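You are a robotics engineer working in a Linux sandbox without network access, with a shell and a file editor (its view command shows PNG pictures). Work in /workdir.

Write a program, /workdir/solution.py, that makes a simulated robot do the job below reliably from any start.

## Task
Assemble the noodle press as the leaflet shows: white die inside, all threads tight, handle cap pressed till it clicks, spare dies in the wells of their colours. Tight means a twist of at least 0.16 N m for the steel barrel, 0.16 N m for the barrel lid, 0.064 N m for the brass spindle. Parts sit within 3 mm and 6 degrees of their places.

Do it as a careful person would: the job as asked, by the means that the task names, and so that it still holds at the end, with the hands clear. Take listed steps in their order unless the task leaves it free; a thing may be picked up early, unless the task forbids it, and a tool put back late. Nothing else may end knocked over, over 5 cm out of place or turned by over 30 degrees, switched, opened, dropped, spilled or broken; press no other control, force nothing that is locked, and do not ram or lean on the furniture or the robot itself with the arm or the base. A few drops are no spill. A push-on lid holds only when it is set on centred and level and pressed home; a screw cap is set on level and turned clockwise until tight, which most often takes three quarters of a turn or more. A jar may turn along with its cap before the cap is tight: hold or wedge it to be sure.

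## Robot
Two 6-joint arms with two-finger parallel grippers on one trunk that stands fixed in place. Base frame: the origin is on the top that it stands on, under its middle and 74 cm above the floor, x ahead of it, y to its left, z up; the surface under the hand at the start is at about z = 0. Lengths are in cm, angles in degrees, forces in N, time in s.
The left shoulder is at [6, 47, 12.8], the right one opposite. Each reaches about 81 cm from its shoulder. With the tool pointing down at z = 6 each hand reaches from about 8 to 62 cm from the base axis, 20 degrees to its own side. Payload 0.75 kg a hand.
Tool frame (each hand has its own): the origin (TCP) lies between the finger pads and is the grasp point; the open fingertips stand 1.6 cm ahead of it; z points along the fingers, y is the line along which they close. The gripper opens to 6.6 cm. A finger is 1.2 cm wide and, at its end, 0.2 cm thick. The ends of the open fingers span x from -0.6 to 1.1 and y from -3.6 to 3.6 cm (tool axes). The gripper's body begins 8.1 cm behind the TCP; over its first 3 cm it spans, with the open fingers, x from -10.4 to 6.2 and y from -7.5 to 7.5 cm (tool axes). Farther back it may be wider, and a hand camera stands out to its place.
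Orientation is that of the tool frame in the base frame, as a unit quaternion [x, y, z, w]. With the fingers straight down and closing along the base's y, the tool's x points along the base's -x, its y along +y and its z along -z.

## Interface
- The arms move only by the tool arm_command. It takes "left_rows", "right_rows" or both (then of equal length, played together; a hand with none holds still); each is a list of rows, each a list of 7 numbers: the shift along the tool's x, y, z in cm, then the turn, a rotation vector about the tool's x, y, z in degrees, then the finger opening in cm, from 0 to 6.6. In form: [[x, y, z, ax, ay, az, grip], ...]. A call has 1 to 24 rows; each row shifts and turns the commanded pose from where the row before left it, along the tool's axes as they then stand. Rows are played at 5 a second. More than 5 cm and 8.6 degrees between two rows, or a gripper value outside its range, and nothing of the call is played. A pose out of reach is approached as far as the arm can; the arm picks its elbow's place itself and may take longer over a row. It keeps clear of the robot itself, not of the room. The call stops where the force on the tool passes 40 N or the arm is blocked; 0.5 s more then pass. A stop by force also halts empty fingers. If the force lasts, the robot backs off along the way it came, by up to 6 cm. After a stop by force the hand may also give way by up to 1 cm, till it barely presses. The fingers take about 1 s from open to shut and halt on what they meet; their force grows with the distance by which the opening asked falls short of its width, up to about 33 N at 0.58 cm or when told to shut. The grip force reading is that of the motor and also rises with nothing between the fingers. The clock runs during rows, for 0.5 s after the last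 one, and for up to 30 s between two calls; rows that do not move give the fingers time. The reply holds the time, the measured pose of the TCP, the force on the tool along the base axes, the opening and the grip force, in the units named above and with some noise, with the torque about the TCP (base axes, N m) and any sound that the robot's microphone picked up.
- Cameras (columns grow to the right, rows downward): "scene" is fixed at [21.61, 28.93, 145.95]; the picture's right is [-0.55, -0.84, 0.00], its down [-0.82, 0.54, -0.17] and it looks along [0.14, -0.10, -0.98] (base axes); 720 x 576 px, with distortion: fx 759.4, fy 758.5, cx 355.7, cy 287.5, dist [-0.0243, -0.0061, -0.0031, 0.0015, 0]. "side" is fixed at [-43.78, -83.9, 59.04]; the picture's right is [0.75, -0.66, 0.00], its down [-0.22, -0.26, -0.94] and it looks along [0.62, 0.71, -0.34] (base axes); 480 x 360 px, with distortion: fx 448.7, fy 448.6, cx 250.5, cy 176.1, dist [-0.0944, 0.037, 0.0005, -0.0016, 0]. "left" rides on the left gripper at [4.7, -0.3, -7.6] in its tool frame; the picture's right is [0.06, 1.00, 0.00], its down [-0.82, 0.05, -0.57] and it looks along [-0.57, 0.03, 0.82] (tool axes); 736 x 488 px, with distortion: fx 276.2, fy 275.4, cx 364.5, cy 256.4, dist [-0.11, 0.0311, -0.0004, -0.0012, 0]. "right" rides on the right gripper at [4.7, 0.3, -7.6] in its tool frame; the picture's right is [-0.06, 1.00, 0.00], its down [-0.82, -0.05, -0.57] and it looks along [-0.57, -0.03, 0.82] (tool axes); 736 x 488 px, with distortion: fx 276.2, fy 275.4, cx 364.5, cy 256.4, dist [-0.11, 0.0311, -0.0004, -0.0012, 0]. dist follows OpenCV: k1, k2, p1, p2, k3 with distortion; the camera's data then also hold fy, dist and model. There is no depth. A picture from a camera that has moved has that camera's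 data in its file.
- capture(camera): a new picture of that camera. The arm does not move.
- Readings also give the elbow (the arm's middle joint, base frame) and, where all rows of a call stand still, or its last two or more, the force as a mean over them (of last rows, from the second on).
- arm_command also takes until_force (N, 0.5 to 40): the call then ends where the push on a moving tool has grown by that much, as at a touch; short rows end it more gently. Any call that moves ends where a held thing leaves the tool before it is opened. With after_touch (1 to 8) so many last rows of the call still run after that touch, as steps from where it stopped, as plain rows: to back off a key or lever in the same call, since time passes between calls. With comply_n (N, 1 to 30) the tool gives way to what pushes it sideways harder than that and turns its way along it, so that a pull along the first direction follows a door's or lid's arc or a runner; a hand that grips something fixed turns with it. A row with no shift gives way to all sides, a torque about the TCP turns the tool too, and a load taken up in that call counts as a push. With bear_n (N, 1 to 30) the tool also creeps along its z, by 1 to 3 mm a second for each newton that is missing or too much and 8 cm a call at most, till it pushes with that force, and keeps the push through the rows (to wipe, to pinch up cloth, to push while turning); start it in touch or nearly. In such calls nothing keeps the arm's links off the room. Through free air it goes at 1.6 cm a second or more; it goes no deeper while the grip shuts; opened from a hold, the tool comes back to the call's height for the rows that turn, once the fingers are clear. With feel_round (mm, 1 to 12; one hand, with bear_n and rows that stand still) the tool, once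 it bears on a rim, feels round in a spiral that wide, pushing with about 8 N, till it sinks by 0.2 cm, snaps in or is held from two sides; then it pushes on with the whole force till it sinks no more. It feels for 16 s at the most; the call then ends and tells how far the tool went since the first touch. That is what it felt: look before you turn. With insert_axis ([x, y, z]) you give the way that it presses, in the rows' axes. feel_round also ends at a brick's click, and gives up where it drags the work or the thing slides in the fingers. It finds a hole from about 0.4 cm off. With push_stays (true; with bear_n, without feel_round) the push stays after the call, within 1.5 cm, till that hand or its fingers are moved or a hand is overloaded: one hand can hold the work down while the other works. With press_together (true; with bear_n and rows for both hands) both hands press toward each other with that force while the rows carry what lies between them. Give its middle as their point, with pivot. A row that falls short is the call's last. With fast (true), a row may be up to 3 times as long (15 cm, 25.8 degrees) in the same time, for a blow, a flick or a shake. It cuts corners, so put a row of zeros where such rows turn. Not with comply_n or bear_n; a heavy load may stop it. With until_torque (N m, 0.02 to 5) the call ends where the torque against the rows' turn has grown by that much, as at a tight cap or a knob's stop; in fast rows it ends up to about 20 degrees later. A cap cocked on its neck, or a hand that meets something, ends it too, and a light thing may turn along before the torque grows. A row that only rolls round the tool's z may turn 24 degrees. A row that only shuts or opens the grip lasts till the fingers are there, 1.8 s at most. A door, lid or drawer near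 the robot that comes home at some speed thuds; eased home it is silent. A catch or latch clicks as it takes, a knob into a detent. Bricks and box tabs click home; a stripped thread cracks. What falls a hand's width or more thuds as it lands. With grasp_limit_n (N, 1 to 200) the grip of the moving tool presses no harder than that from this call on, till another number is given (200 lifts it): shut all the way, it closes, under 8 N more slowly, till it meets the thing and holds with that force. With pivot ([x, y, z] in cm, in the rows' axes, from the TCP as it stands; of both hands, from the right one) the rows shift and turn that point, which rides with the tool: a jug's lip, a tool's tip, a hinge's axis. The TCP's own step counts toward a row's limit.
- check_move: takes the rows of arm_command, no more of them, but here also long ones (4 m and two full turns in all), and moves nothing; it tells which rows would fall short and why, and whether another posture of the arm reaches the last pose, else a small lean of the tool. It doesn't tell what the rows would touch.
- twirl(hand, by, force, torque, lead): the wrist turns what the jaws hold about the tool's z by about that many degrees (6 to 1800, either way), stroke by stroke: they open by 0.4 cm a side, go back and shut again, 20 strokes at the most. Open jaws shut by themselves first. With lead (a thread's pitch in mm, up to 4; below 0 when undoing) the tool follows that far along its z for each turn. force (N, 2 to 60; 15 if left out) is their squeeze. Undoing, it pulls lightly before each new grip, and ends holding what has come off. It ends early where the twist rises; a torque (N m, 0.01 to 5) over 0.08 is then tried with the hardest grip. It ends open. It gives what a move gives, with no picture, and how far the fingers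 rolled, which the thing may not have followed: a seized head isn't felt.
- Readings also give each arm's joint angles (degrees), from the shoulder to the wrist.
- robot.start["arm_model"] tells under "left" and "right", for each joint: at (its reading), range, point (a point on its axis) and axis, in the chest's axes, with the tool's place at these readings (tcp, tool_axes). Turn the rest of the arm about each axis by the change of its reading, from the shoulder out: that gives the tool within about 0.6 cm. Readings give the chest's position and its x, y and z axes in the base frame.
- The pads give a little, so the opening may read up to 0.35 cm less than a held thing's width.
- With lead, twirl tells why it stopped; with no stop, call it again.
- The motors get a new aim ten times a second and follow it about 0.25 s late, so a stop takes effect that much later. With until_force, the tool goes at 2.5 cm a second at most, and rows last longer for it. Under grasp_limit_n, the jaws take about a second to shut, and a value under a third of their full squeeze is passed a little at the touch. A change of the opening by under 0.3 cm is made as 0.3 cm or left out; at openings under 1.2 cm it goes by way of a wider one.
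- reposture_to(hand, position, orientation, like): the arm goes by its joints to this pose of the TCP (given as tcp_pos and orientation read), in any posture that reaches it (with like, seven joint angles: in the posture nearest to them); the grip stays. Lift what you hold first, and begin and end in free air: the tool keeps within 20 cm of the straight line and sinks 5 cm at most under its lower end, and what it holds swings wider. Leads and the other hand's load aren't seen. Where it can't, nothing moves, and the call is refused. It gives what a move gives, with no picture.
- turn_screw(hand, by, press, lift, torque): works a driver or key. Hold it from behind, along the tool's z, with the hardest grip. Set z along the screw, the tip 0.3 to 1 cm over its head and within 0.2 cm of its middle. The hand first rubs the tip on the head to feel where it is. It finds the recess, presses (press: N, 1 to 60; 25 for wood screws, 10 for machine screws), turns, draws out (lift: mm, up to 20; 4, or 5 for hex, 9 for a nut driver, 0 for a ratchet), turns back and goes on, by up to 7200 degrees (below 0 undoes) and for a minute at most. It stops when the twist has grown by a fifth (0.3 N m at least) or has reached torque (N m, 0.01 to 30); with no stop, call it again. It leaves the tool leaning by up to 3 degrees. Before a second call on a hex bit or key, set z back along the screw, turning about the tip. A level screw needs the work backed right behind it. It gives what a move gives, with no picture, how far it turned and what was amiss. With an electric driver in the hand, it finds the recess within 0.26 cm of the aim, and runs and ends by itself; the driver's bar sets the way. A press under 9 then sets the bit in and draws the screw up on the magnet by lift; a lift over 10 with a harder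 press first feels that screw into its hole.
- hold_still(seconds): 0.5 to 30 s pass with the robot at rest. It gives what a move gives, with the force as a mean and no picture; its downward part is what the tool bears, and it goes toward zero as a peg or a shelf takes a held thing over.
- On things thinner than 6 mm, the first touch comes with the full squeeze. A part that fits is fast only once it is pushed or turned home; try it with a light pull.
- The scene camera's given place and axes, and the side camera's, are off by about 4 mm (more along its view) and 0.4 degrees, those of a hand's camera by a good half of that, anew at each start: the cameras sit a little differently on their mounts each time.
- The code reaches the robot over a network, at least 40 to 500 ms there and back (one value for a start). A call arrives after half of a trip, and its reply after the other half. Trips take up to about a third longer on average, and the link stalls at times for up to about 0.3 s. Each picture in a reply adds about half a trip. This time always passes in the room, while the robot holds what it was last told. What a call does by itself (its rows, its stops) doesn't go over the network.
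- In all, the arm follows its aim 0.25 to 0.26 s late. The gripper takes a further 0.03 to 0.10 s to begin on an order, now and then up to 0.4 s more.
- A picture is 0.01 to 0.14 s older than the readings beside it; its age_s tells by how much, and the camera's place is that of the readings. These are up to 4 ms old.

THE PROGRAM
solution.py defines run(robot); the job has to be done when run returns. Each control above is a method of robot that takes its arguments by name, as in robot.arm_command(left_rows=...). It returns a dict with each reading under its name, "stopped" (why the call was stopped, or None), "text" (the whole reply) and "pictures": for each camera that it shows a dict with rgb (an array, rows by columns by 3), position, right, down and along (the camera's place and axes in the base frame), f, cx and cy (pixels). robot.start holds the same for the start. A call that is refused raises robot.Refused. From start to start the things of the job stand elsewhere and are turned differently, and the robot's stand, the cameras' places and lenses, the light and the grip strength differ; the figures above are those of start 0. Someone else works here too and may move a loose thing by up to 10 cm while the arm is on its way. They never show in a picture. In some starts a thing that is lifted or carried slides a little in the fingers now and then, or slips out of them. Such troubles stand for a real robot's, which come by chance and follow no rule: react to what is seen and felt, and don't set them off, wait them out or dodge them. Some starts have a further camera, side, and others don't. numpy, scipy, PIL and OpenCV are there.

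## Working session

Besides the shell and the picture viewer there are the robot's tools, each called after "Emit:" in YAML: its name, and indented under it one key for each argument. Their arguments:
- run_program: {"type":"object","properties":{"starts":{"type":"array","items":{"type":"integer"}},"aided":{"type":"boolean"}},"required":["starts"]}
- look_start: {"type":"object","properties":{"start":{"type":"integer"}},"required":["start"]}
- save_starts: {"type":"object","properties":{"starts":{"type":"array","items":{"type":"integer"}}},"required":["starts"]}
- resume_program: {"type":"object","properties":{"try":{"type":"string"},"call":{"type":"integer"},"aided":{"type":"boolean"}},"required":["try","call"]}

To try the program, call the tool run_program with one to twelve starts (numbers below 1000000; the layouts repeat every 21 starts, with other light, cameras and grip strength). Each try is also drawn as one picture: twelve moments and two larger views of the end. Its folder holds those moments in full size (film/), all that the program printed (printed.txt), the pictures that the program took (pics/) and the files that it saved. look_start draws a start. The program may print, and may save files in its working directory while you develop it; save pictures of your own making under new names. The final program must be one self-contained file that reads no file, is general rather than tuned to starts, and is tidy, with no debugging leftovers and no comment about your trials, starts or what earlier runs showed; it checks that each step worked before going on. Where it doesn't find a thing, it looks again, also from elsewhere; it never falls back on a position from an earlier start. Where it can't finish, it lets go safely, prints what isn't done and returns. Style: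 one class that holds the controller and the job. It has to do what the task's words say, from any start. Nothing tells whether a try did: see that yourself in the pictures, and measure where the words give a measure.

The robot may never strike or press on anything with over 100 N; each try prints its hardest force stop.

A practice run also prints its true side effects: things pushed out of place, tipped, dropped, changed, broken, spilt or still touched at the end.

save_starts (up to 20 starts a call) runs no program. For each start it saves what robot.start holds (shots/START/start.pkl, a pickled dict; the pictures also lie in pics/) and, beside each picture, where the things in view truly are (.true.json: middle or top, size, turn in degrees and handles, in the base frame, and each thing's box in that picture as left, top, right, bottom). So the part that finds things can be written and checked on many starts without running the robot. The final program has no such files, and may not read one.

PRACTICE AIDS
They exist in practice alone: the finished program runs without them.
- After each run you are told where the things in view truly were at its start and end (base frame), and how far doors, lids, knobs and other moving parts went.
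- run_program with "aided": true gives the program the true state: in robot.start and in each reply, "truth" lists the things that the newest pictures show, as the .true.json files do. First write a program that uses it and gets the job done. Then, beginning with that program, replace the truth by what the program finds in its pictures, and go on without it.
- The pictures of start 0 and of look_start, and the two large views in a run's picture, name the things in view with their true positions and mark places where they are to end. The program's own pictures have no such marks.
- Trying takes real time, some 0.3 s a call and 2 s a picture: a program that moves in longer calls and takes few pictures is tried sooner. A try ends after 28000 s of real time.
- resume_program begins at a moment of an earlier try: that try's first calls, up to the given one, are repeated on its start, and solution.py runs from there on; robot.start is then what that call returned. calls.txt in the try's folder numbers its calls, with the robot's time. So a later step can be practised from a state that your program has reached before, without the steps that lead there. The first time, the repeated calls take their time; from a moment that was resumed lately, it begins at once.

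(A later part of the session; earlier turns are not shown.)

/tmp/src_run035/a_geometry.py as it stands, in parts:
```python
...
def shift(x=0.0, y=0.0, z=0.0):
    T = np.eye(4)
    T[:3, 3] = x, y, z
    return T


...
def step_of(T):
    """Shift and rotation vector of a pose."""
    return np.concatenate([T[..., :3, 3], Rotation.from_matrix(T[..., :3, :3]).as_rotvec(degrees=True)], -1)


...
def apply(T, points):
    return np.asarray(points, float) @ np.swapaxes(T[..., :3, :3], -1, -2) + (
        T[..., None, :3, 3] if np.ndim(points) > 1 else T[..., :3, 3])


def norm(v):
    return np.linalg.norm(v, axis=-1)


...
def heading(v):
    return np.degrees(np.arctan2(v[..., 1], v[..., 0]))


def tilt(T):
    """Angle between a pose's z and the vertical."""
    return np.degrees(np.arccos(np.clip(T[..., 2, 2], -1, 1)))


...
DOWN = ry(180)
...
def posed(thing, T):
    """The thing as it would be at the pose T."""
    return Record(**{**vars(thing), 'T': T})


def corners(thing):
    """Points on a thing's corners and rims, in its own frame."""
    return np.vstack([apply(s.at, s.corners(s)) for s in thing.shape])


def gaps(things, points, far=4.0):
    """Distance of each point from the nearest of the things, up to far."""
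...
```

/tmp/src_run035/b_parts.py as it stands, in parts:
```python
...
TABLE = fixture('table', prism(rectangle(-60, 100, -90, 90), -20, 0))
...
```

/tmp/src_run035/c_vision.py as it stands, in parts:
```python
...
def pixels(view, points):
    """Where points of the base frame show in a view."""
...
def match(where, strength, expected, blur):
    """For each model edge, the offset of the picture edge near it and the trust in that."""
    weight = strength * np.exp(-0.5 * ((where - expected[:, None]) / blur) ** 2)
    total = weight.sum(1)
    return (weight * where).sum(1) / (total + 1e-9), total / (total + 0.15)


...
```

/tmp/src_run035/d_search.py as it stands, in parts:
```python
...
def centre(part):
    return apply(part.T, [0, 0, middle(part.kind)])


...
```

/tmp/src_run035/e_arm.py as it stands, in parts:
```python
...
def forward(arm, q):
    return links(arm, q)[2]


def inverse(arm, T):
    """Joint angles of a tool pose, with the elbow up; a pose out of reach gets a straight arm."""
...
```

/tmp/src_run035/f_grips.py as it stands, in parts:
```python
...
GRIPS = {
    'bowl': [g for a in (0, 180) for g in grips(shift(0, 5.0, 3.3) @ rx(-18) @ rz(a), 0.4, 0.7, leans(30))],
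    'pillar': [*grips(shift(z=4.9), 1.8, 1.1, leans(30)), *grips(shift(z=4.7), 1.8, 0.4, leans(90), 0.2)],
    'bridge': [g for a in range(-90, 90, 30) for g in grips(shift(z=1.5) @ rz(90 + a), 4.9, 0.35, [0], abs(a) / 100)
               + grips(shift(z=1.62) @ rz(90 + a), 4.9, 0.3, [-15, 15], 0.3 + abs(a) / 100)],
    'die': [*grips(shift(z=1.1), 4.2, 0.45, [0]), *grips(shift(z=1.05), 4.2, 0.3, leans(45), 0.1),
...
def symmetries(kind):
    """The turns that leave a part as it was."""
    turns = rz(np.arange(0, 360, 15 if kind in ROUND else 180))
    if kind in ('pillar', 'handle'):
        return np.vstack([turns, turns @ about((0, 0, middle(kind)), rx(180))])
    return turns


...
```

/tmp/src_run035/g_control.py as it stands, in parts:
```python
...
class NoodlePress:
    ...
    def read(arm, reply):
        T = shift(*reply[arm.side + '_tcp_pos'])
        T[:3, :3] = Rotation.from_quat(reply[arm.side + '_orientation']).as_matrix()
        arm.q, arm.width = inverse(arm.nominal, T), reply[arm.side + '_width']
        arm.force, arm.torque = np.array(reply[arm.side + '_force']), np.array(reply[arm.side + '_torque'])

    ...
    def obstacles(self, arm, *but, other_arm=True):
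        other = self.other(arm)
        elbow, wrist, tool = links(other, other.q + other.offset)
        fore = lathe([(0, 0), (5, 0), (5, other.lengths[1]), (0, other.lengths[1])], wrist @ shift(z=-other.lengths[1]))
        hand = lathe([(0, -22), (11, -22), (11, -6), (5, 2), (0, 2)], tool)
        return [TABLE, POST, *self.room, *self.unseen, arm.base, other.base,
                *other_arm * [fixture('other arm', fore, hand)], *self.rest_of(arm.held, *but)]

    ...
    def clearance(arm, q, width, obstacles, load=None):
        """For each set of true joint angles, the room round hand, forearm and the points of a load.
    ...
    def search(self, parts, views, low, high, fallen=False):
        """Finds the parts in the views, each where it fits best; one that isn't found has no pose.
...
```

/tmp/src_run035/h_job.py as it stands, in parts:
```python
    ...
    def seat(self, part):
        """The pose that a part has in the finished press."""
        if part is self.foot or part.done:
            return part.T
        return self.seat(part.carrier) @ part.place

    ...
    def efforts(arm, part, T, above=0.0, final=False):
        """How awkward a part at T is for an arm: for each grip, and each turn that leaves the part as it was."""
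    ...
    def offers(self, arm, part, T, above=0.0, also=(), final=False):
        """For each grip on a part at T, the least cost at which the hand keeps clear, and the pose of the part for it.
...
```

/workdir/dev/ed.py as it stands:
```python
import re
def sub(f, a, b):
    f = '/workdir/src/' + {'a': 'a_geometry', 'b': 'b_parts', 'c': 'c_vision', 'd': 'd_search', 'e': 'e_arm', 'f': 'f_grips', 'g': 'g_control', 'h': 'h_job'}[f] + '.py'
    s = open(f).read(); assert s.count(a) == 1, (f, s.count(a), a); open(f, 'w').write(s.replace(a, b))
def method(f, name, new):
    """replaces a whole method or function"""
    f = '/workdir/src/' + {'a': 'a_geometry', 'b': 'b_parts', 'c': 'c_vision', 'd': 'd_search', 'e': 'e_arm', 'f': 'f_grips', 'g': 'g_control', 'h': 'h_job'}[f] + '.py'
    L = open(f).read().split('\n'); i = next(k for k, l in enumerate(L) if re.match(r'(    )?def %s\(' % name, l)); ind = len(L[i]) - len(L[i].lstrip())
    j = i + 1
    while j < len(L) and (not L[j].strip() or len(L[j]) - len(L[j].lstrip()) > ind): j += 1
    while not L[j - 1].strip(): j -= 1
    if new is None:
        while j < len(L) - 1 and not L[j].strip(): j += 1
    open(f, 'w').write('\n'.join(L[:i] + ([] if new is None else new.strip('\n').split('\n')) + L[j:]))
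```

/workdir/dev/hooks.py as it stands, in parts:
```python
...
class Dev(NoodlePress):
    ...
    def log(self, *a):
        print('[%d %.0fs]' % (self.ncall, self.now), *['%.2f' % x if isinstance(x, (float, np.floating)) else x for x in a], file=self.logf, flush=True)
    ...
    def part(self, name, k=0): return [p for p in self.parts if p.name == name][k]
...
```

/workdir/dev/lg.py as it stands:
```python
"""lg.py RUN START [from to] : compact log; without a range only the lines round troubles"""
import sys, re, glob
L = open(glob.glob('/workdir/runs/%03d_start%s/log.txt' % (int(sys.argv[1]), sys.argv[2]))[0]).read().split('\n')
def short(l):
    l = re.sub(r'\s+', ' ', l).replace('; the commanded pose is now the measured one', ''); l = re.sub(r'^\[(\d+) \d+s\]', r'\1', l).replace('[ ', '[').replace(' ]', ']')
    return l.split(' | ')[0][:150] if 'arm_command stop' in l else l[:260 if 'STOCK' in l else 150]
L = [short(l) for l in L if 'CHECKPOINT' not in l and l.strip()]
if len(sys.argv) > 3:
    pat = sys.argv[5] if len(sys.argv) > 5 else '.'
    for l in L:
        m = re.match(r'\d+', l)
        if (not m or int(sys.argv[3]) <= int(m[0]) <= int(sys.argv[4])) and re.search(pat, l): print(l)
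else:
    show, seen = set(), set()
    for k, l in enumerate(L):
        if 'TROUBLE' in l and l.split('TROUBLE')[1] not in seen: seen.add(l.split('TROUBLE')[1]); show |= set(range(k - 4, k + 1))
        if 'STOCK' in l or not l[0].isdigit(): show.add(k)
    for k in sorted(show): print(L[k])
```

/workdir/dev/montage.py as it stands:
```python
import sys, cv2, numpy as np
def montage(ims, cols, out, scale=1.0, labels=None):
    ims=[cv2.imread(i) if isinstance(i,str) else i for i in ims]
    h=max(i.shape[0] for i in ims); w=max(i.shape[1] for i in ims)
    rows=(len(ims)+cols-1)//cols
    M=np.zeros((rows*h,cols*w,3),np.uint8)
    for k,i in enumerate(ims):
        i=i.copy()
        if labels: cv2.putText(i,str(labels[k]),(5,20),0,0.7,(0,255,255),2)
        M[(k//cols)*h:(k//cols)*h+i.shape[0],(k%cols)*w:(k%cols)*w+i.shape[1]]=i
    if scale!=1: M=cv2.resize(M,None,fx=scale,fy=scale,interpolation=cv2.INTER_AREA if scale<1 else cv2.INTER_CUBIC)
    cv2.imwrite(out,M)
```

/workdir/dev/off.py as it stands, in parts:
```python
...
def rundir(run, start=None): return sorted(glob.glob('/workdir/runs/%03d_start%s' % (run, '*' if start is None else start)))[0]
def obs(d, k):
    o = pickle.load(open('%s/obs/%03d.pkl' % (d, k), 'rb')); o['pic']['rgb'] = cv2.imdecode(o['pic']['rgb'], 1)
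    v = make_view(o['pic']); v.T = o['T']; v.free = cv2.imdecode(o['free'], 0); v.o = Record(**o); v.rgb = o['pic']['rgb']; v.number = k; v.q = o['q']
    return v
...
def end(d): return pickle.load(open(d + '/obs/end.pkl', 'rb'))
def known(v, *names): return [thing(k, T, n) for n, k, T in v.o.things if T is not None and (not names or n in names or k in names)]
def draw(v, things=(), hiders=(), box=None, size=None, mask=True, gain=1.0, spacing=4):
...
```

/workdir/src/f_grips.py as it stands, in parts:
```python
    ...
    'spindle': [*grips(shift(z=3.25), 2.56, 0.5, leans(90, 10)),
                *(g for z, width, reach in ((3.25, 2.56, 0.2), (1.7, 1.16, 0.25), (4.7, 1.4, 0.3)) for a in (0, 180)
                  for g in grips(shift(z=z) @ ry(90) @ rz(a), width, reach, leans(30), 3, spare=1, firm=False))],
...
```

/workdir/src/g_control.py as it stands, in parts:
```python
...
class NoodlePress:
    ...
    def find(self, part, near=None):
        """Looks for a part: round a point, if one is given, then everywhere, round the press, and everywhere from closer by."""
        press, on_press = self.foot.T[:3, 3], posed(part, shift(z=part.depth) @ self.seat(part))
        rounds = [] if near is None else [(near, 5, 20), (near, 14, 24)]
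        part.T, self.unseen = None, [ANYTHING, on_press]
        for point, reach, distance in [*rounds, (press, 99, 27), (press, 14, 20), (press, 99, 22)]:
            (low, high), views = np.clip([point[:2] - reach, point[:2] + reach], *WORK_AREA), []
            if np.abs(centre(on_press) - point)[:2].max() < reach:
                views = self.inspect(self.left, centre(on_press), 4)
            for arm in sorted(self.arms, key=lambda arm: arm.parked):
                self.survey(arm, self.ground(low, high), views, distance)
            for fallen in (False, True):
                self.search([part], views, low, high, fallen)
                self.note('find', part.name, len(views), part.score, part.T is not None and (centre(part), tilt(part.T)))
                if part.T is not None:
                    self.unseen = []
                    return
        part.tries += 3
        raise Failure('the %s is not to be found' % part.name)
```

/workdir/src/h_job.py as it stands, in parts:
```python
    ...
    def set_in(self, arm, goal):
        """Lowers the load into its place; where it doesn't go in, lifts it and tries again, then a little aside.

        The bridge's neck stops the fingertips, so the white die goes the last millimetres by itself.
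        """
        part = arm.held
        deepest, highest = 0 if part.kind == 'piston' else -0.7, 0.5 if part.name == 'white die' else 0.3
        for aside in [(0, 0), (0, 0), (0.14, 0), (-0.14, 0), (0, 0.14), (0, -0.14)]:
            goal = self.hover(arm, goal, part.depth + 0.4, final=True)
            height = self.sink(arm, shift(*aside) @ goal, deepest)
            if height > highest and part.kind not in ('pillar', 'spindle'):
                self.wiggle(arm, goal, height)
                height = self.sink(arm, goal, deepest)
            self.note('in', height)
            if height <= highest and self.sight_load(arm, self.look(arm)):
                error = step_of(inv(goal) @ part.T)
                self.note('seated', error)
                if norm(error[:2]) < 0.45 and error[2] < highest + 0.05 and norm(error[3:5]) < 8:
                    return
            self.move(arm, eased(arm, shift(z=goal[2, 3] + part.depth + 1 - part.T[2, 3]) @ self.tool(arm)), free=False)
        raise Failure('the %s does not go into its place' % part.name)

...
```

```bash
cd /workdir/dev && cat > /tmp/dies.py <<'EOF'
import glob,re,sys
for rd in sorted(glob.glob('/workdir/runs/%s_*'%sys.argv[1])):
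    L=[re.sub(r'\s+',' ',l).replace('[ ','[').replace(' ]',']') for l in open(rd+'/log.txt').read().split('\n')]
    name=None; cur={}
    for l in L:
        m=re.search(r'MOUNT (.*)',l)
        if m: name=m[1]; cur={}
        if name not in ('red die','green die','yellow die'): continue
        t=l.split('] ',1)[-1]; c=l.split(' ')[0][1:]
        if t.startswith('take'): cur['take']=' '.join(t.split()[3:6:2])
        if t.startswith('over'): cur['lean']=t.split()[-1]
        if t.startswith('sink'): cur['sink']=t.split()[1]
        if t.startswith('seated'): cur['seated']=t[7:]; cur['c']=c
        if t.startswith('sits') and 'seated' in cur and 'sits' not in cur:
            cur['sits']=t.split(' ',3)[3]; import numpy as np
            v=np.array(t[t.index('[')+1:-1].split(),float); bad=v[2]+2.1*np.radians(np.linalg.norm(v[3:]))>0.18 or np.linalg.norm(v[:2])>0.25
            if bad or len(sys.argv)>2: print('BAD' if bad else 'ok ',rd[-5:],cur['c'],name[0],cur.get('take'),'lean',cur['lean'],'aim',cur['sink'],cur['seated'],'->',cur['sits'])
EOF
python3 /tmp/dies.py 035 all | cut -c1-170
```

```text
ok  21001 742 r left 15.70 lean 18.48 aim -0.46 [0.15 -0.08 -0.11 -0.36 -2.28 -0.28] -> 0.81 284 0 [0.07 -0.05 -0.08 -0.33 -2.15 0.01]
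BAD 21001 773 g right 13.38 lean 20.89 aim -0.47 [-0.31 -0.08 0.24 -0.19 -1.89 0.29] -> 0.83 297 0 [0.33 0.22 0.19 6.31 -9.94 0.01]
ok  21001 808 g left 27.04 lean 19.98 aim -0.49 [-0.02 0.07 -0.03 -0.13 -3.33 -0.37] -> 0.84 280 0 [0.1 -0.01 -0.09 0.91 -2.48 -0.]
ok  21001 836 y right 1.30 lean 0.99 aim -0.56 [-0.1 -0.01 0.05 -0.32 0.76 0.09] -> 0.79 275 0 [0.04 -0.01 -0.1 1.86 -1.89 0.01]
BAD 21002 778 r right 7.82 lean 29.44 aim -0.44 [0.25 0.09 0.25 0.37 -2.02 0.] -> 0.80 276 0 [0.06 0.17 0.08 3.6 -5.03 -0.02]
ok  21002 815 r left 7.13 lean 2.03 aim -0.70 [-0.09 0.12 -0.04 0.5 2.41 -0.01] -> 0.82 296 0 [0.08 -0.04 -0.06 0.51 -2.13 0.01]
ok  21002 846 g right 13.18 lean 15.97 aim -0.38 [0.13 0.08 0.17 0.58 -2.84 0.1] -> 0.84 277 0 [0.01 0.05 -0.07 0.45 -2.42 -0.]
ok  21002 873 y right 2.17 lean 3.88 aim -0.68 [0.13 0.07 -0.02 -0.36 -2.46 -0.15] -> 0.78 290 0 [-0.12 -0.05 -0.04 2.89 0.18 -0.01]
BAD 21003 811 r left 29.72 lean 31.96 aim -0.16 [0.15 -0.18 0.29 -0.9 -0.71 0.57] -> 0.82 325 0 [0.14 -0.11 0.12 -1.36 -6.25 0.]
ok  21003 845 r left 5.81 lean 5.03 aim -0.70 [-0.12 -0.02 -0.05 0.64 2.43 0.09] -> 0.82 306 0 [0.08 -0. -0.07 1.08 -1.31 0.01]
ok  21003 871 g left 13.79 lean 17.18 aim -0.51 [0.07 0.13 0.08 1.22 -3.1 0.] -> 0.85 290 0 [0.04 -0.06 -0.1 0.06 -2.3 0.01]
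ok  21003 897 y left 2.60 lean 0.28 aim -0.70 [-0. -0.03 -0.05 0.55 -2.71 -0.02] -> 0.82 282 0 [-0.03 0.04 -0.05 1.55 -2.05 0.01]
ok  21004 768 r right 29.21 lean 29.90 aim -0.47 [0.11 -0.02 -0.06 -0.05 0.42 0.12] -> 0.79 240 0 [0.05 0.08 -0.14 0.64 -2.78 -0.]
ok  21004 802 g left 17.51 lean 19.98 aim -0.67 [0.03 0.05 -0.09 0.91 -2.34 -0.01] -> 0.86 286 0 [-0.03 -0.08 -0.11 -0.08 -2.24 0.01]
BAD 21004 828 y right 1.09 lean 0.48 aim -0.58 [-0.14 -0.13 0.04 -0.97 0.88 -0.21] -> 0.81 330 0 [0.08 0.07 0.14 2.57 -5.45 0.01]
ok  21004 865 y left 6.20 lean 0.37 aim -0.39 [0.08 0.04 -0.03 0.24 -2.83 0.04] -> 0.84 296 0 [-0.03 -0.11 -0.03 0.57 -1.89 0.01]
BAD 21005 917 r left 15.25 lean 20.31 aim -0.28 [-0.01 0.01 0.21 0.45 -2.5 0.34] -> 0.81 293 0 [0.06 0.01 0. -0.88 -6.58 0.01]
ok  21005 948 r left 5.21 lean 2.30 aim -0.70 [-0.12 0.04 -0.01 0.74 -1.88 0.18] -> 0.81 274 0 [0.06 -0.04 -0.11 -0.57 -2.59 0.]
ok  21005 973 g right 13.85 lean 15.59 aim -0.45 [0.03 0.08 0.09 -0.25 -4.05 0.13] -> 0.84 254 0 [0.07 -0.07 -0.13 2.08 -1.51 0.01]
ok  21005 999 y right 2.85 lean 3.85 aim -0.67 [-0.05 0.06 -0. 0.02 -1.85 0.27] -> 0.79 301 0 [0.06 -0.05 -0.08 0.64 -2.12 0.]
ok  21006 745 r left 15.82 lean 24.10 aim -0.47 [0.06 0.07 0.08 0.59 0.18 0.1] -> 0.84 277 0 [0.05 -0.05 -0.08 -0.91 -2.81 0.]
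BAD 21006 778 g right 11.98 lean 16.56 aim -0.24 [-0.24 -0.03 0.28 0.03 -2.13 -0.06] -> 0.82 298 0 [0.2 0.13 0.14 4.22 -8.87 0.02]
ok  21006 817 g left 24.16 lean 17.83 aim -0.65 [0.09 -0.02 -0.09 -0.06 -1.71 0.02] -> 0.86 290 0 [-0.02 -0.12 -0.08 -0.27 -3.02 0.]
ok  21006 870 y right 0.00 lean 0.42 aim -0.38 [-0.07 -0.1 0.08 -0.13 -0.31 0.04] -> 0.77 283 0 [0.01 0.07 -0.06 1.44 -1.96 0.01]
ok  21007 907 r right 13.81 lean 15.25 aim -0.40 [0. -0.13 0.11 -0.13 1.28 -0.04] -> 0.84 264 0 [0.11 -0.03 -0.09 2.61 -2.04 0.]
ok  21007 1003 g right 7.49 lean 17.78 aim -0.46 [-0.01 0.1 0.04 -0.53 -3.95 0.04] -> 0.83 288 0 [0.04 -0.09 -0.04 -1.61 0.64 -0.01]
ok  21007 1028 y right 1.95 lean 3.67 aim -0.35 [-0.1 0.1 0.02 -0.35 1.61 -0.01] -> 0.80 290 0 [0.03 -0.13 -0.04 0.17 2.03 0.]
ok  21008 787 r right 27.44 lean 28.94 aim -0.47 [0.16 0.05 0.1 -0.11 -0.45 -0.06] -> 0.79 231 0 [0.04 0.13 -0.16 0.85 -2.86 -0.01]
BAD 21008 817 g left 15.74 lean 22.37 aim -0.62 [-0.01 0.2 0.2 0.62 -0.96 0.25] -> 0.85 324 0 [0.15 -0.09 0.08 -2.93 -7.22 -0.01]
ok  21008 849 g left 23.31 lean 20.11 aim -0.48 [-0.06 0.08 0.09 0.13 -2.42 0.11] -> 0.86 272 0 [0.04 -0.08 -0.12 0.09 -2.61 -0.]
ok  21008 877 y right 3.08 lean 1.04 aim -0.59 [0.12 -0.07 -0.1 -0.23 -2.38 -0.1] -> 0.77 293 0 [-0.12 0.1 -0.07 -0.69 -1.84 0.]
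ok  21009 831 r left 1.89 lean 1.05 aim -0.46 [0.05 0.1 -0.06 0.78 -2.98 0.16] -> 0.82 311 0 [-0. -0.1 -0.05 -0.37 -2.22 0.01]
ok  21009 856 g right 14.52 lean 18.62 aim -0.57 [0.09 -0. -0.04 -0.12 1.54 -0.02] -> 0.83 268 0 [0.06 0.09 -0.07 1.19 -2.37 -0.01]
ok  21009 887 y right 2.78 lean 4.10 aim -0.46 [0.11 -0.01 -0.03 -0.08 -2.58 0.02] -> 0.80 289 0 [-0.11 0.03 -0.05 -0.12 0.88 0.]
ok  21010 768 r left 1.85 lean 2.08 aim -0.66 [-0.13 0.03 -0.04 0.24 2.22 -0.12] -> 0.84 283 0 [0.06 -0. -0.1 0.36 -2.31 0.01]
ok  21010 796 g right 14.09 lean 18.65 aim -0.56 [0.09 0.02 -0.07 0.14 1.39 -0.] -> 0.83 275 0 [0.07 0.06 -0.11 2.1 -2.09 0.]
ok  21010 827 y right 1.54 lean 4.60 aim -0.33 [-0.03 0.14 0.03 -0.37 1.61 -0.06] -> 0.79 286 0 [-0.01 -0.13 -0.12 1.7 -2.51 0.]
ok  21011 752 r left 0.00 lean 0.28 aim -0.70 [0.15 0.05 -0.06 0.05 -2.83 -0.21] -> 0.86 286 0 [0.03 -0.1 -0.06 1.05 -2.4 0.01]
BAD 21011 809 g right 18.22 lean 19.41 aim -0.40 [0.34 -0.06 0.16 -0.45 -5.19 0.25] -> 0.86 307 0 [0.2 0.15 0.18 6.57 -6.94 -0.]
ok  21011 844 g left 24.13 lean 20.99 aim -0.52 [-0.03 0.05 0.09 -0.17 -2.4 -0.15] -> 0.86 274 0 [0.03 -0.1 -0.07 0.11 -2.36 0.]
ok  21011 893 y right 2.07 lean 3.97 aim -0.42 [-0.09 -0.24 0.15 -0.36 0.19 -0.18] -> 0.85 318 0 [0.07 0.04 0.02 -1.88 0.48 0.]
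```

```bash
cd /workdir/dev && python3 lg.py 30 42 80 125 'relay|take|grip|MOUNT' | head; python3 lg.py 35 21000 88 160 'view|relay|grip' | tr '\n' ';' | cut -c1-900; cat > /tmp/v2.py <<'EOF'
from off import *
import re
rd=rundir(35,21000)
L=open(rd+'/log.txt').read().split('\n')
ids=[(int(re.match(r'\[(\d+)',l)[1]),int(l.split()[-1])) for l in L if ' view ' in l]
sel=[n for c,n in ids if c in (93,126,142)]+[n for c,n in ids if 102<c<=123][:5]+[n for c,n in ids if 149<c<=157][:1]
ims=[]
for n in sel:
    v=obs(rd,n); uv=pixels(v,np.array([[53,8.9,1.3]]))[0]
    ims.append(draw(v,known(v,'spindle','board'),box=(*uv,70),size=320,mask=False,spacing=5))
cv2.imwrite('/workdir/out/m.png',np.vstack([np.hstack(ims[k:k+3]) for k in (0,3,6)]))
for ck in (90,123,139,157):
    f=rd+'/ck_%d.pkl'%ck
    if not glob.glob(f): continue
    d=Dev(None,f,log=False); p=d.part('spindle'); print(ck,centre(p),tilt(p.T),heading(p.T[:3,2]),apply(p.T,[[0,0,0],[0,0,3.25],[0,0,5.85]]).tolist().__repr__()[:0],apply(p.T,np.array([[0,0,0],[0,0,3.25],[0,0,5.85]])).ravel(),'board',step_of(d.board.T))
    c,_=d.offers(d.left,p,p.T); print([(k,round(float(x),2)) for k,x in enumerate(c) if np.isfinite(x)])
EOF
PYTHONPATH=.:$PYTHONPATH python3 /tmp/v2.py; ls ../runs/035_start21000/ | tr '\n' ' '
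```

```text
84 relay 3.91 left [21.46 20.53 2.48]
87 take spindle left lean 15.55 0.59 136 [-0.02 -0.01 -0.04 -0.43 0.42 -0.5]
94 grip spindle -0.16 [0.08 0.23 -0.12 -0.38 0.09 -0.04]
108 MOUNT bowl
110 take bowl left lean 17.64 0.74 224 [-0.02 -0.02 -0.03 -0.53 0.52 0.]
114 grip bowl 0.02 [-0.07 -0.04 0.1 0.46 -0.19 0.35]
88 view 34;90 view 35;90 relay 3.89 left [21.46 20.53 2.48];93 view 36;96 grip spindle 0.55 [0.06 0.19 -0.15 -0.32 0.25 0.07];102 view 37;104 view 38;106 view 39;108 view 40;110 view 41;112 view 42;114 view 43;116 view 44;118 view 45;121 view 46;123 view 47;123 relay 4.24 left [21.46 20.53 2.48];126 view 48;130 grip spindle 0.70 [0.02 0.05 -0.19 -0.26 -0.02 0.03];136 view 49;139 view 50;139 relay 4.16 left [21.46 20.53 2.48];142 view 51;148 grip spindle 0.76 [0.08 0.08 0.02 -0.01 -0. -0.06];154 view 52;157 view 53;160 view 54;
90 [52.78  9.19  1.41] 99.70763492510638 45.11717558119879  [50.75  7.15  1.9  53.01  9.42  1.35 54.82 11.24  0.91] board [34.26  9.   -0.   -0.    0.    0.1 ]
[(42, 1.88)]
157 [53.15  8.99  0.92] 96.48104801054046 46.47796148540886  [51.15  6.88  1.25 53.37  9.22  0.89 55.15 11.09  0.59] board [34.26  9.   -0.   -0.    0.    0.1 ]
[]
calls.txt ck_131.pkl ck_149.pkl ck_157.pkl ck_177.pkl ck_208.pkl ck_221.pkl ck_243.pkl ck_252.pkl ck_280.pkl ck_303.pkl ck_326.pkl ck_359.pkl ck_455.pkl ck_491.pkl ck_570.pkl ck_574.pkl ck_601.pkl ck_627.pkl ck_655.pkl ck_679.pkl ck_90.pkl ck_97.pkl film film.png log.txt obs pics printed.txt solution.py 
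```

View /workdir/out/m.png

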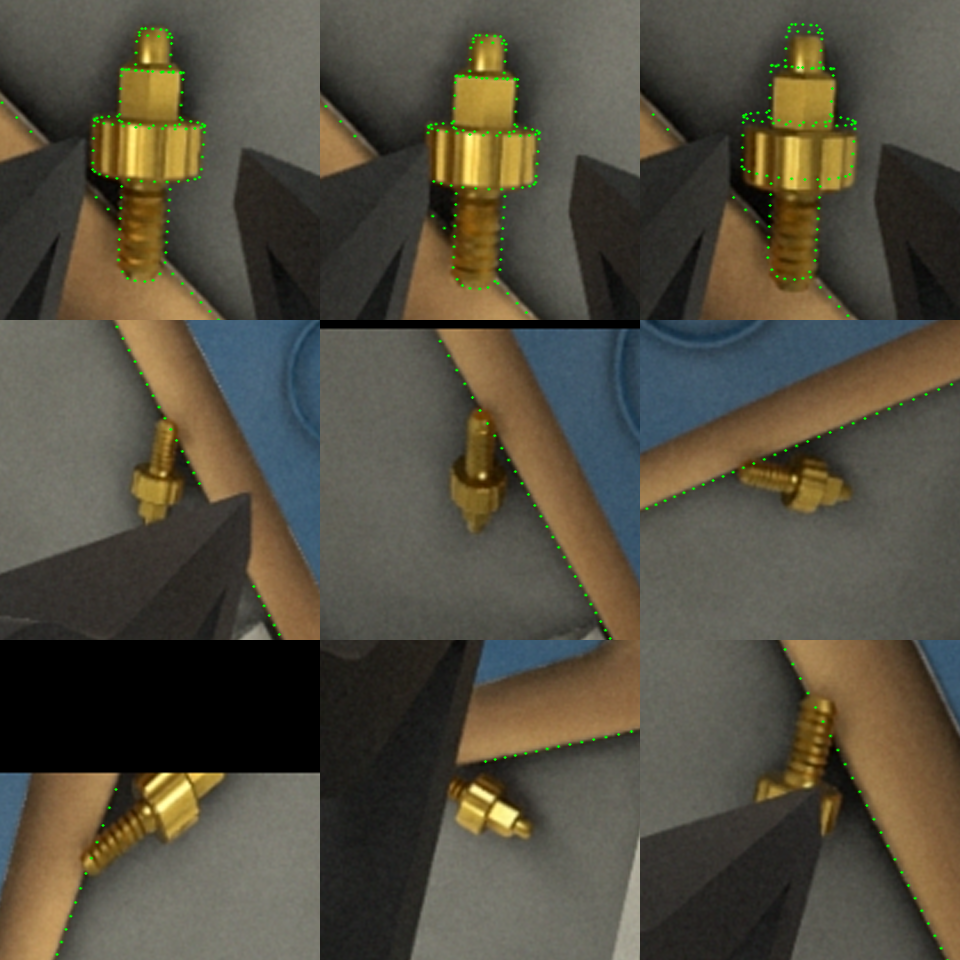

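```bash
cd /workdir/dev && cat ../src/e_arm.py | sed -n 1,105p
```

```text
# ---------------------------------------------------------------- arm and hand

OPEN = 6.6
TIPS = 1.6              # how far the fingertips stand ahead of the TCP
LOWEST = np.array([-130, -60, 11, -100, 14, -168])
HIGHEST = np.array([130, 77, 152, 100, 120, 168])
STIFFNESS = np.array([43, 265, 227, 10.4, 37, 10.4]) * 100 * np.radians(1) ** 2     # N cm a degree, for each degree

# How far an arm's joints, its camera's mount and its base may be off what is read.
DOUBTS = (2, 1.5, 1.5, 4, 4, 4), (0.13, 0.13, 0.28, 0.2, 0.2, 0.2), (0.25, 0.25, 0.2, 0.4, 0.4, 0.01)

# Corners of a shut finger, on the side of +y.
FINGER = np.array([(-0.3, 0, 1.6), (0.9, 0, 1.6), (-0.3, 0.3, 1.6), (0.9, 0.3, 1.6),
                   (-2.8, 0, -5.5), (2.8, 0, -5.5), (-2.8, 4.2, -5.5), (2.8, 4.2, -5.5),
                   (-2.8, 0, -8.1), (2.8, 0, -8.1), (-2.8, 4.2, -8.1), (2.8, 4.2, -8.1)])


def links(arm, q):
    """Poses of elbow, wrist and tool at the joint angles q."""
    q = np.moveaxis(q, -1, 0)
    elbow = arm.root @ rz(q[0]) @ ry(q[1]) @ shift(z=arm.lengths[0])
    wrist = elbow @ ry(q[2]) @ shift(z=arm.lengths[1])
    return elbow, wrist, wrist @ rz(q[3]) @ ry(q[4]) @ rz(q[5]) @ shift(z=arm.lengths[2])


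def forward(arm, q):
    return links(arm, q)[2]


def inverse(arm, T):
    """Joint angles of a tool pose, with the elbow up; a pose out of reach gets a straight arm."""
    upper, fore, hand = arm.lengths
    T = inv(arm.root) @ T
    way = T[..., :3, 3] - hand * T[..., :3, 2]
    elbow = np.arccos(np.clip((norm(way) ** 2 - upper ** 2 - fore ** 2) / (2 * upper * fore), -1, 1))
    lift = np.arctan2(norm(way[..., :2]), way[..., 2]) - np.arctan2(fore * np.sin(elbow), upper + fore * np.cos(elbow))
    rest = ry(-np.degrees(lift + elbow)) @ rz(-heading(way)) @ T
    return np.degrees(np.stack([np.radians(heading(way)), lift, elbow, np.arctan2(rest[..., 1, 2], rest[..., 0, 2]),
                                np.arccos(np.clip(rest[..., 2, 2], -1, 1)),
                                np.arctan2(rest[..., 2, 1], -rest[..., 2, 0])], -1))


def bend(arm, T):
    """The elbow's angle as it is read at a true tool pose; the straighter it is, the less the tool keeps its height."""
    return inverse(arm, T)[..., 2] - arm.offset[2]


def strain(arm, T):
    """How awkward a true tool pose is for the arm; infinite where it is out of reach."""
    q = inverse(arm, T) - arm.offset
    room = np.minimum(q - LOWEST, HIGHEST - q)
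    cost = (np.maximum(1 - room / [20, 10, 16, 60, 20, 40], 0) ** 2).sum(-1)
    return np.where((room > 0).all(-1), cost, np.inf)


def block(corner, other, spacing):
    return np.array(list(product(*[np.linspace(a, b, int(np.ceil(abs(b - a) / spacing)) + 1)
                                   for a, b in zip(corner, other)])))


def hand_balls(width):
    """Balls (x, y, z, radius) that fill the hand, in the tool frame, with a margin that grows from the tips back."""
    finger = []
    for z in (1.5, 1.1, 0.5, -0.3, -1.3, -2.5, -4, -5.5, -7):
        low, high, thick = (np.interp(-z, [-TIPS, 5.5], FINGER[rows, axis]) for rows, axis in (([0, 4], 0), ([1, 5], 0), ([2, 6], 1)))
        radius = min(thick / 2, TIPS - z, 1.0)
        for x, y in product(np.linspace(low + radius, high - radius, 3), (radius, thick - radius)):
            finger.append((x, y + width / 2, z, radius))
    body = np.vstack([block((-2.2, -4.2, -9.4), (2.2, 4.2, -12), 2.2), block((-9.1, -1.2, -9.6), (-4, 1.2, -12), 2.6),
                      block((4.9, -0.8, -7.6), (4.9, 0.8, -9), 2), [(0, -6.5, -9.4), (0, 6.5, -9.4)]])
    wrist = [(0, 0, z, 3.8) for z in (-14, -17, -20)]
    balls = np.vstack([finger, np.array(finger) * [1, -1, 1, 1], np.c_[body, np.full(len(body), 1.4)], wrist])
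    balls[:, 3] += np.clip(0.05 * (1 - balls[:, 2]), 0, 0.5)
    return balls


def finger_mask(view, width):
    """Which pixels of a hand's camera, posed in the tool frame, are free of the fingers."""
    free = np.ones(view.free.shape, np.uint8)
    for side in (-1, 1):
        points = (FINGER + [0, width / 2, 0]) * [1, side, 1]
        points = np.vstack([np.linspace(a, b, 16) for a, b in product(points[:4], points[4:])])
        local = apply(inv(view.T), points)
        uv = pixels(view, points[norm(local[:, :2]) < 3 * local[:, 2]])
        cv2.fillConvexPoly(free, cv2.convexHull(uv.astype(np.int32)), 0)
    return cv2.erode(free, np.ones((5, 5), np.uint8))


def trail(q, play):
    """How far the joints' aims have to lead their angles; play runs from -1 to 1 with the way each joint turns."""
    load = 43 * np.sin(np.radians(q[1])) + 30 * np.sin(np.radians(q[1] + q[2]))
    sag = np.array([0, 0.79 - 0.0272 * load, 0, 0, 0, 0])
    return sag + play * np.array([0.15, 0.37 + 0.0139 * load, 0.41, 0.24, 0.26, 0.22])


def joint_line(a, b):
    return np.linspace(a, b, int(np.abs((b - a) * [1, 1, 1, 0.5, 0.5, 0.3]).max() / 1.2) + 2)


def straight_line(arm, A, B):
    step = step_of(inv(A) @ B)
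    count = int(max(norm(step[:3]) / 0.5, norm(step[3:]) / 2)) + 2
    return inverse(arm, np.array([A @ nudge(share * step) for share in np.linspace(0, 1, count)]))
```

```bash
cd /workdir/dev && python3 lg.py 35 21009 108 133 | grep -v "head pan" | cut -c1-130; cat > /tmp/v3.py <<'EOF'
from off import *
import re
rd=rundir(35,21009)
e=end(rd); a=e['arms'][0]
for m in e['moves']:
    if 124<=m['call']<=132:
        T0,T1,G=(forward(a,q+a.offset) for q in (m['start'],m['q'],m['goal'])); print(m['call'],'from',T0[:3,3],'goal',G[:3,3],'got',T1[:3,3],'lean %.0f'%tilt(T1@DOWN),'q',m['q'],m['force'])
L=open(rd+'/log.txt').read().split('\n')
ids=[(int(re.match(r'\[(\d+)',l)[1]),int(l.split()[-1])) for l in L if ' view ' in l]
sel=[n for c,n in ids if 108<c<=132]
print(sel)
ims=[]
for n in sel[-4:]:
    v=obs(rd,n); ims.append(cv2.resize(draw(v,known(v,'pillar','foot'),known(v,'bowl'),mask=False,spacing=6)[:400,120:620],(500,400)))
cv2.imwrite('/workdir/out/m.png',np.vstack([np.hstack(ims[k:k+2]) for k in (0,2)]))
EOF
PYTHONPATH=.:$PYTHONPATH python3 /tmp/v3.py; sed -n 127,134p ../runs/035_start21009/calls.txt
```

```text
109 grip pillar -0.12 [0.11 -0.06 0.08 0.46 0.12 -0.]
113 view 40
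113 load 0.74 99 [0.09 -0.09 -0.01 -0.52 1.26 -0.07] 7 1.68
113 carrier foot 0.77 352 [0.02 0.01 0.02 -0.07 0.02 -0.09]
120 over [0.04 0.06 1.52 0.17 -0.1 0.04] lean 16.15
121 sink 1.22 [-0.14 0.07 1.16 0.21 0.31 0.04] [-0.7 0.4 -1.9]
122 sink 0.92 [-0.07 -0.01 1.04 0.06 0.1 0.02] [-2.1 3.2 -2.3]
123 sink 0.62 [0.03 0.03 0.98 0.11 -0. 0.02] [-2.4 4.1 -1.4]
124 sink 0.62 [0.07 0. 0.83 0.08 -0.16 -0.15] [0.3 1. -1.1]
125 sink 0.32 [0.04 0.05 0.65 0.21 0.05 0.03] [-0.9 0.6 -0.8]
126 sink 0.02 [-0.06 0.03 0.1 0.11 0.26 -0.09] [-1.6 1.3 -2.7]
127 sink -0.28 [0.04 0. -0. 0.08 -0.16 -0.17] [-1.7 1.1 -0.2]
128 sink -0.58 [0.13 0.01 0.01 0.05 -0.42 0.09] [1.6 -2.3 6.6]
128 in 0.01
129 view 41
129 load 0.62 102 [-0.02 0.01 -0.01 0.39 2.55 -0.26] 7 1.68
129 seated [0.05 0.04 0.03 -0.35 1.99 0.38]
132 view 42
132 carrier foot 0.79 359 [0.01 0.06 0.02 -0.32 0.12 -0.]
132 sits pillar 0.23 94 0 [-0.08 0.16 0.04 0.8 -8.11 -0.07]
124 from [41.66  1.18  9.  ] goal [41.63  1.2   8.64] got [41.65  1.15  8.85] lean 16 q [-50.69  49.12  49.85  -4.41  64.04  13.33] [ 0.3  1.  -1.1]
125 from [41.65  1.15  8.85] goal [41.63  1.2   8.34] got [41.68  1.18  8.67] lean 16 q [-50.73  49.34  49.77  -4.18  64.08  13.07] [-0.9  0.6 -0.8]
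126 from [41.68  1.18  8.67] goal [41.63  1.2   8.04] got [41.62  1.25  8.12] lean 16 q [-50.69  49.53  50.46  -4.31  63.44  13.3 ] [-1.6  1.3 -2.7]
127 from [41.62  1.25  8.12] goal [41.63  1.2   7.74] got [41.63  1.18  8.02] lean 16 q [-50.68  49.41  50.95  -4.46  62.66  13.46] [-1.7  1.1 -0.2]
128 from [41.63  1.18  8.02] goal [41.63  1.2   7.44] got [41.68  1.13  8.03] lean 17 q [-50.68  49.38  51.04  -4.47  62.34  13.22] [ 1.6 -2.3  6.6]
131 from [41.67  1.16  7.87] goal [41.06  2.29 12.18] got [41.13  2.25 12.13] lean 17 q [-50.41  45.06  50.69  -4.27  67.06  13.08] [ 2.5 -3.5  1.1]
[40, 41, 42]
127 314.2 s arm_command
128 316.2 s arm_command
129 316.3 s capture
130 317.7 s arm_command
131 320.1 s arm_command
132 320.2 s capture
133 322.8 s arm_command
134 322.9 s captureTraceback (most recent call last):
  File "/tmp/v3.py", line 15, in <module>
    cv2.imwrite('/workdir/out/m.png',np.vstack([np.hstack(ims[k:k+2]) for k in (0,2)]))
                                     ~~~~~~~~~^^^^^^^^^^^^^^^^^^^^^^^^^^^^^^^^^^^^^^^^
    return _nx.concatenate(arrs, 0, dtype=dtype, casting=casting)
           ~~~~~~~~~~~~~~~^^^^^^^^^^^^^^^^^^^^^^^^^^^^^^^^^^^^^^^
ValueError: all the input array dimensions except for the concatenation axis must match exactly, but along dimension 1, the array at index 0 has size 1000 and the array at index 1 has size 500
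```

View /workdir/out/m.png

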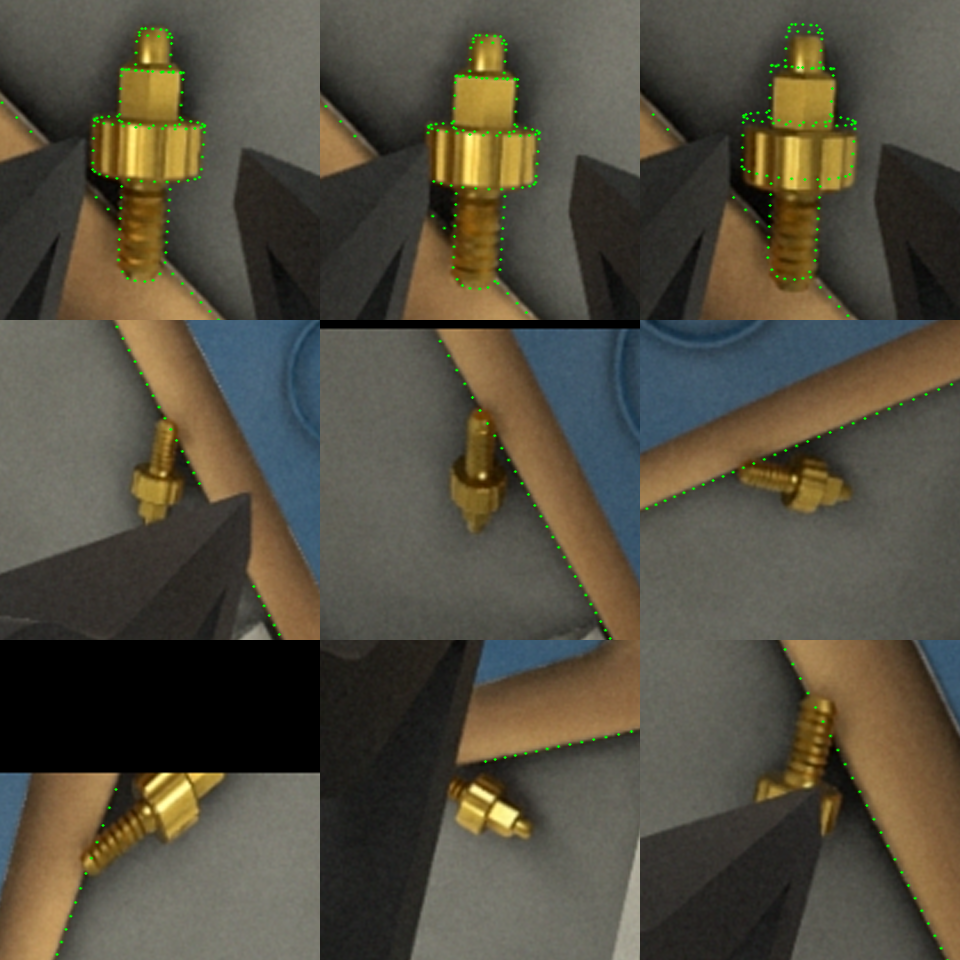

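```bash
cd /workdir/dev && cat > /tmp/e5.py <<'EOF'
from ed import *
sub('f', "(1.7, 1.16, 0.25), (4.7, 1.4, 0.3))", "(1.35, 1.16, 0.25), (5.1, 1.4, 0.3))")
sub('h', """        deepest, highest = 0 if part.kind == 'piston' else -0.7, 0.5 if part.name == 'white die' else 0.3
""", """        deepest, highest = {'pillar': -0.2, 'piston': 0}.get(part.kind, -0.7), 0.5 if part.name == 'white die' else 0.3
""")
sub('h', """        The bridge's neck stops the fingertips, so the white die goes the last millimetres by itself.
""", """        The loose pillars and the piston are not pressed down.  The bridge's neck stops the fingertips,
        so the white die goes the last millimetres by itself.
""")
sub('g', """                if part.T is not None:
                    self.unseen = []
                    return
""", """                if part.T is not None:
                    sunk = max(-gaps([TABLE, self.board], apply(part.T, corners(part))).min(), 0)
                    part.T, self.unseen = shift(z=sunk) @ part.T, []
                    return
""")
EOF
PYTHONPATH=.:$PYTHONPATH python3 /tmp/e5.py; cat > /tmp/scan.py <<'EOF'
from off import *
for rd in sorted(glob.glob('/workdir/runs/03[025]_*')):
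    ck=min(int(f.split('ck_')[1][:-4]) for f in glob.glob(rd+'/ck_[0-9]*.pkl'))
    d=Dev(None,'%s/ck_%d.pkl'%(rd,ck),log=False); press=[]; out=[]
    for p in d.parts:
        if p.T is not None and press:
            O=[[d.offers(a,p,p.T,0,also)[0] for a in d.arms] for also in ((),press)]
            now,then=(min(o.min() for o in row) for row in O); n=sum(np.isfinite(o).sum() for o in O[0])
            if now>1.5 or then>now+0.8: out.append('%s %.1f/%.1f n=%d'%(p.name,now,then,n))
        press.append(posed(p,d.seat(p)))
    print(rd[14:],int(rd.split('start')[1])%21,'; '.join(out),flush=True)
EOF
PYTHONPATH=.:$PYTHONPATH timeout 560 python3 /tmp/scan.py
```

```text
030_start42 0 spindle 2.0/inf n=1
030_start43 1 spindle 1.7/1.7 n=12
030_start44 2 
030_start45 3 spindle 1.8/inf n=2
030_start46 4 spindle 1.5/1.5 n=18
030_start47 5 
030_start48 6 
030_start49 7 
030_start50 8 spindle 2.3/3.9 n=2; cap 0.3/inf n=7
030_start51 9 
030_start52 10 
030_start53 11 
032_start10130 8 spindle 2.4/3.1 n=2; cap 0.4/inf n=6
032_start1020 12 
032_start11135 5 
032_start12145 7 
032_start2050 13 
032_start3059 14 
032_start4068 15 
032_start5077 16 
032_start6086 17 
032_start7095 18 
032_start8104 19 spindle 1.6/2.3 n=11
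032_start9113 20 
035_start21000 0 spindle 1.9/inf n=2
035_start21001 1 spindle 1.7/1.7 n=10
035_start21002 2 
035_start21003 3 spindle 1.8/2.1 n=2
035_start21004 4 spindle 1.5/1.5 n=17
035_start21005 5 
035_start21006 6 
035_start21007 7 
035_start21008 8 spindle 2.5/3.6 n=2; cap 0.2/inf n=7
035_start21009 9 
035_start21010 10 
035_start21011 11 
```

```bash
cd /workdir/dev && cat > /tmp/scan2.py <<'EOF'
from off import *
for run,s in ((35,21000),(30,42),(35,21003),(30,45),(35,21008)):
    rd=rundir(run,s); ck=min(int(f.split('ck_')[1][:-4]) for f in glob.glob(rd+'/ck_[0-9]*.pkl'))
    d=Dev(None,'%s/ck_%d.pkl'%(rd,ck),log=False); p=d.part('spindle'); print(s,centre(p),'tilt %.0f head %.0f'%(tilt(p.T),heading(p.T[:3,2])))
    for a in d.arms:
        poses,costs=p.T@symmetries('spindle'),d.efforts(a,p,p.T); obst=d.obstacles(a,p,other_arm=False); out=[]
        for k,(cost,g) in enumerate(zip(costs,GRIPS['spindle'])):
            t=cost<6
            if t.any():
                tools=poses[t]@g.T; q=inverse(a,np.vstack([tools,tools@shift(z=-3)])); room=d.clearance(a,q,g.opening,obst).reshape(2,-1).min(0); j=room.argmax()
                if room[j]>-0.25: out.append('%d:%.2f(c%.1f)'%(k,room[j],cost[t][j]))
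        print('  ',a.side,' '.join(out))
EOF
PYTHONPATH=.:$PYTHONPATH python3 /tmp/scan2.py; for s in "35 21003" "30 45" "35 21008" "30 50" "32 10130"; do python3 lg.py $s 80 135 'take spindle|grip spindle|TROUBLE' | tr '\n' ';' | cut -c1-260; echo; done
```

```text
21000 [52.78  9.19  1.41] tilt 100 head 45
   left 31:-0.21(c1.6) 32:-0.15(c1.6) 35:-0.16(c1.6) 42:0.21(c1.6) 43:-0.00(c1.8) 44:0.03(c1.8) 45:-0.05(c1.8)
   right 
42 [52.7   8.91  1.36] tilt 100 head 45
   left 32:-0.20(c1.6) 35:-0.20(c1.6) 42:0.14(c1.6) 43:-0.07(c1.8) 44:-0.03(c1.8) 45:-0.10(c1.8)
   right 
21003 [52.52 13.88  1.35] tilt 100 head -39
   left 25:-0.22(c1.6) 34:-0.02(c1.7) 35:-0.22(c1.6) 36:-0.20(c3.0) 44:0.10(c1.8) 45:0.26(c1.6)
   right 
45 [52.43 13.78  1.36] tilt 100 head -39
   left 25:-0.23(c1.6) 34:-0.00(c1.7) 35:-0.20(c1.6) 36:-0.20(c3.3) 44:0.07(c1.8) 45:0.27(c1.6)
   right 
21008 [62.18  5.56  1.25] tilt 90 head -99
   left 25:-0.07(c2.0) 30:0.01(c4.6) 36:0.11(c2.1) 41:-0.03(c2.6) 44:-0.10(c2.2) 45:0.12(c3.2) 46:-0.03(c2.4)
   right 48:-0.18(c4.2)
83 take spindle left lean 15.54 0.65 142 [0.01 -0.01 -0. 0.21 0.28 -0.47];89 grip spindle -0.19 [-0.1 0.2 -0.24 -0.05 -0.07 0.09];

85 take spindle left lean 15.47 0.66 144 [0.01 0.01 0.04 0.14 0.16 0.06];89 grip spindle -0.20 [-0.17 0.03 -0.51 -0.19 -0.27 -0.04];


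111 take spindle left lean 45.02 0.65 126 [-0.03 -0. -0.05 -1.28 0.21 -0.1];114 grip spindle -0.21 [-0.01 0.22 -0.1 -0.06 -0.13 0.05];115 TROUBLE the left arm was stopped in row 4 (left hand): the held thing left the tool;127 take spindle left lean 45.01 0.60 
```

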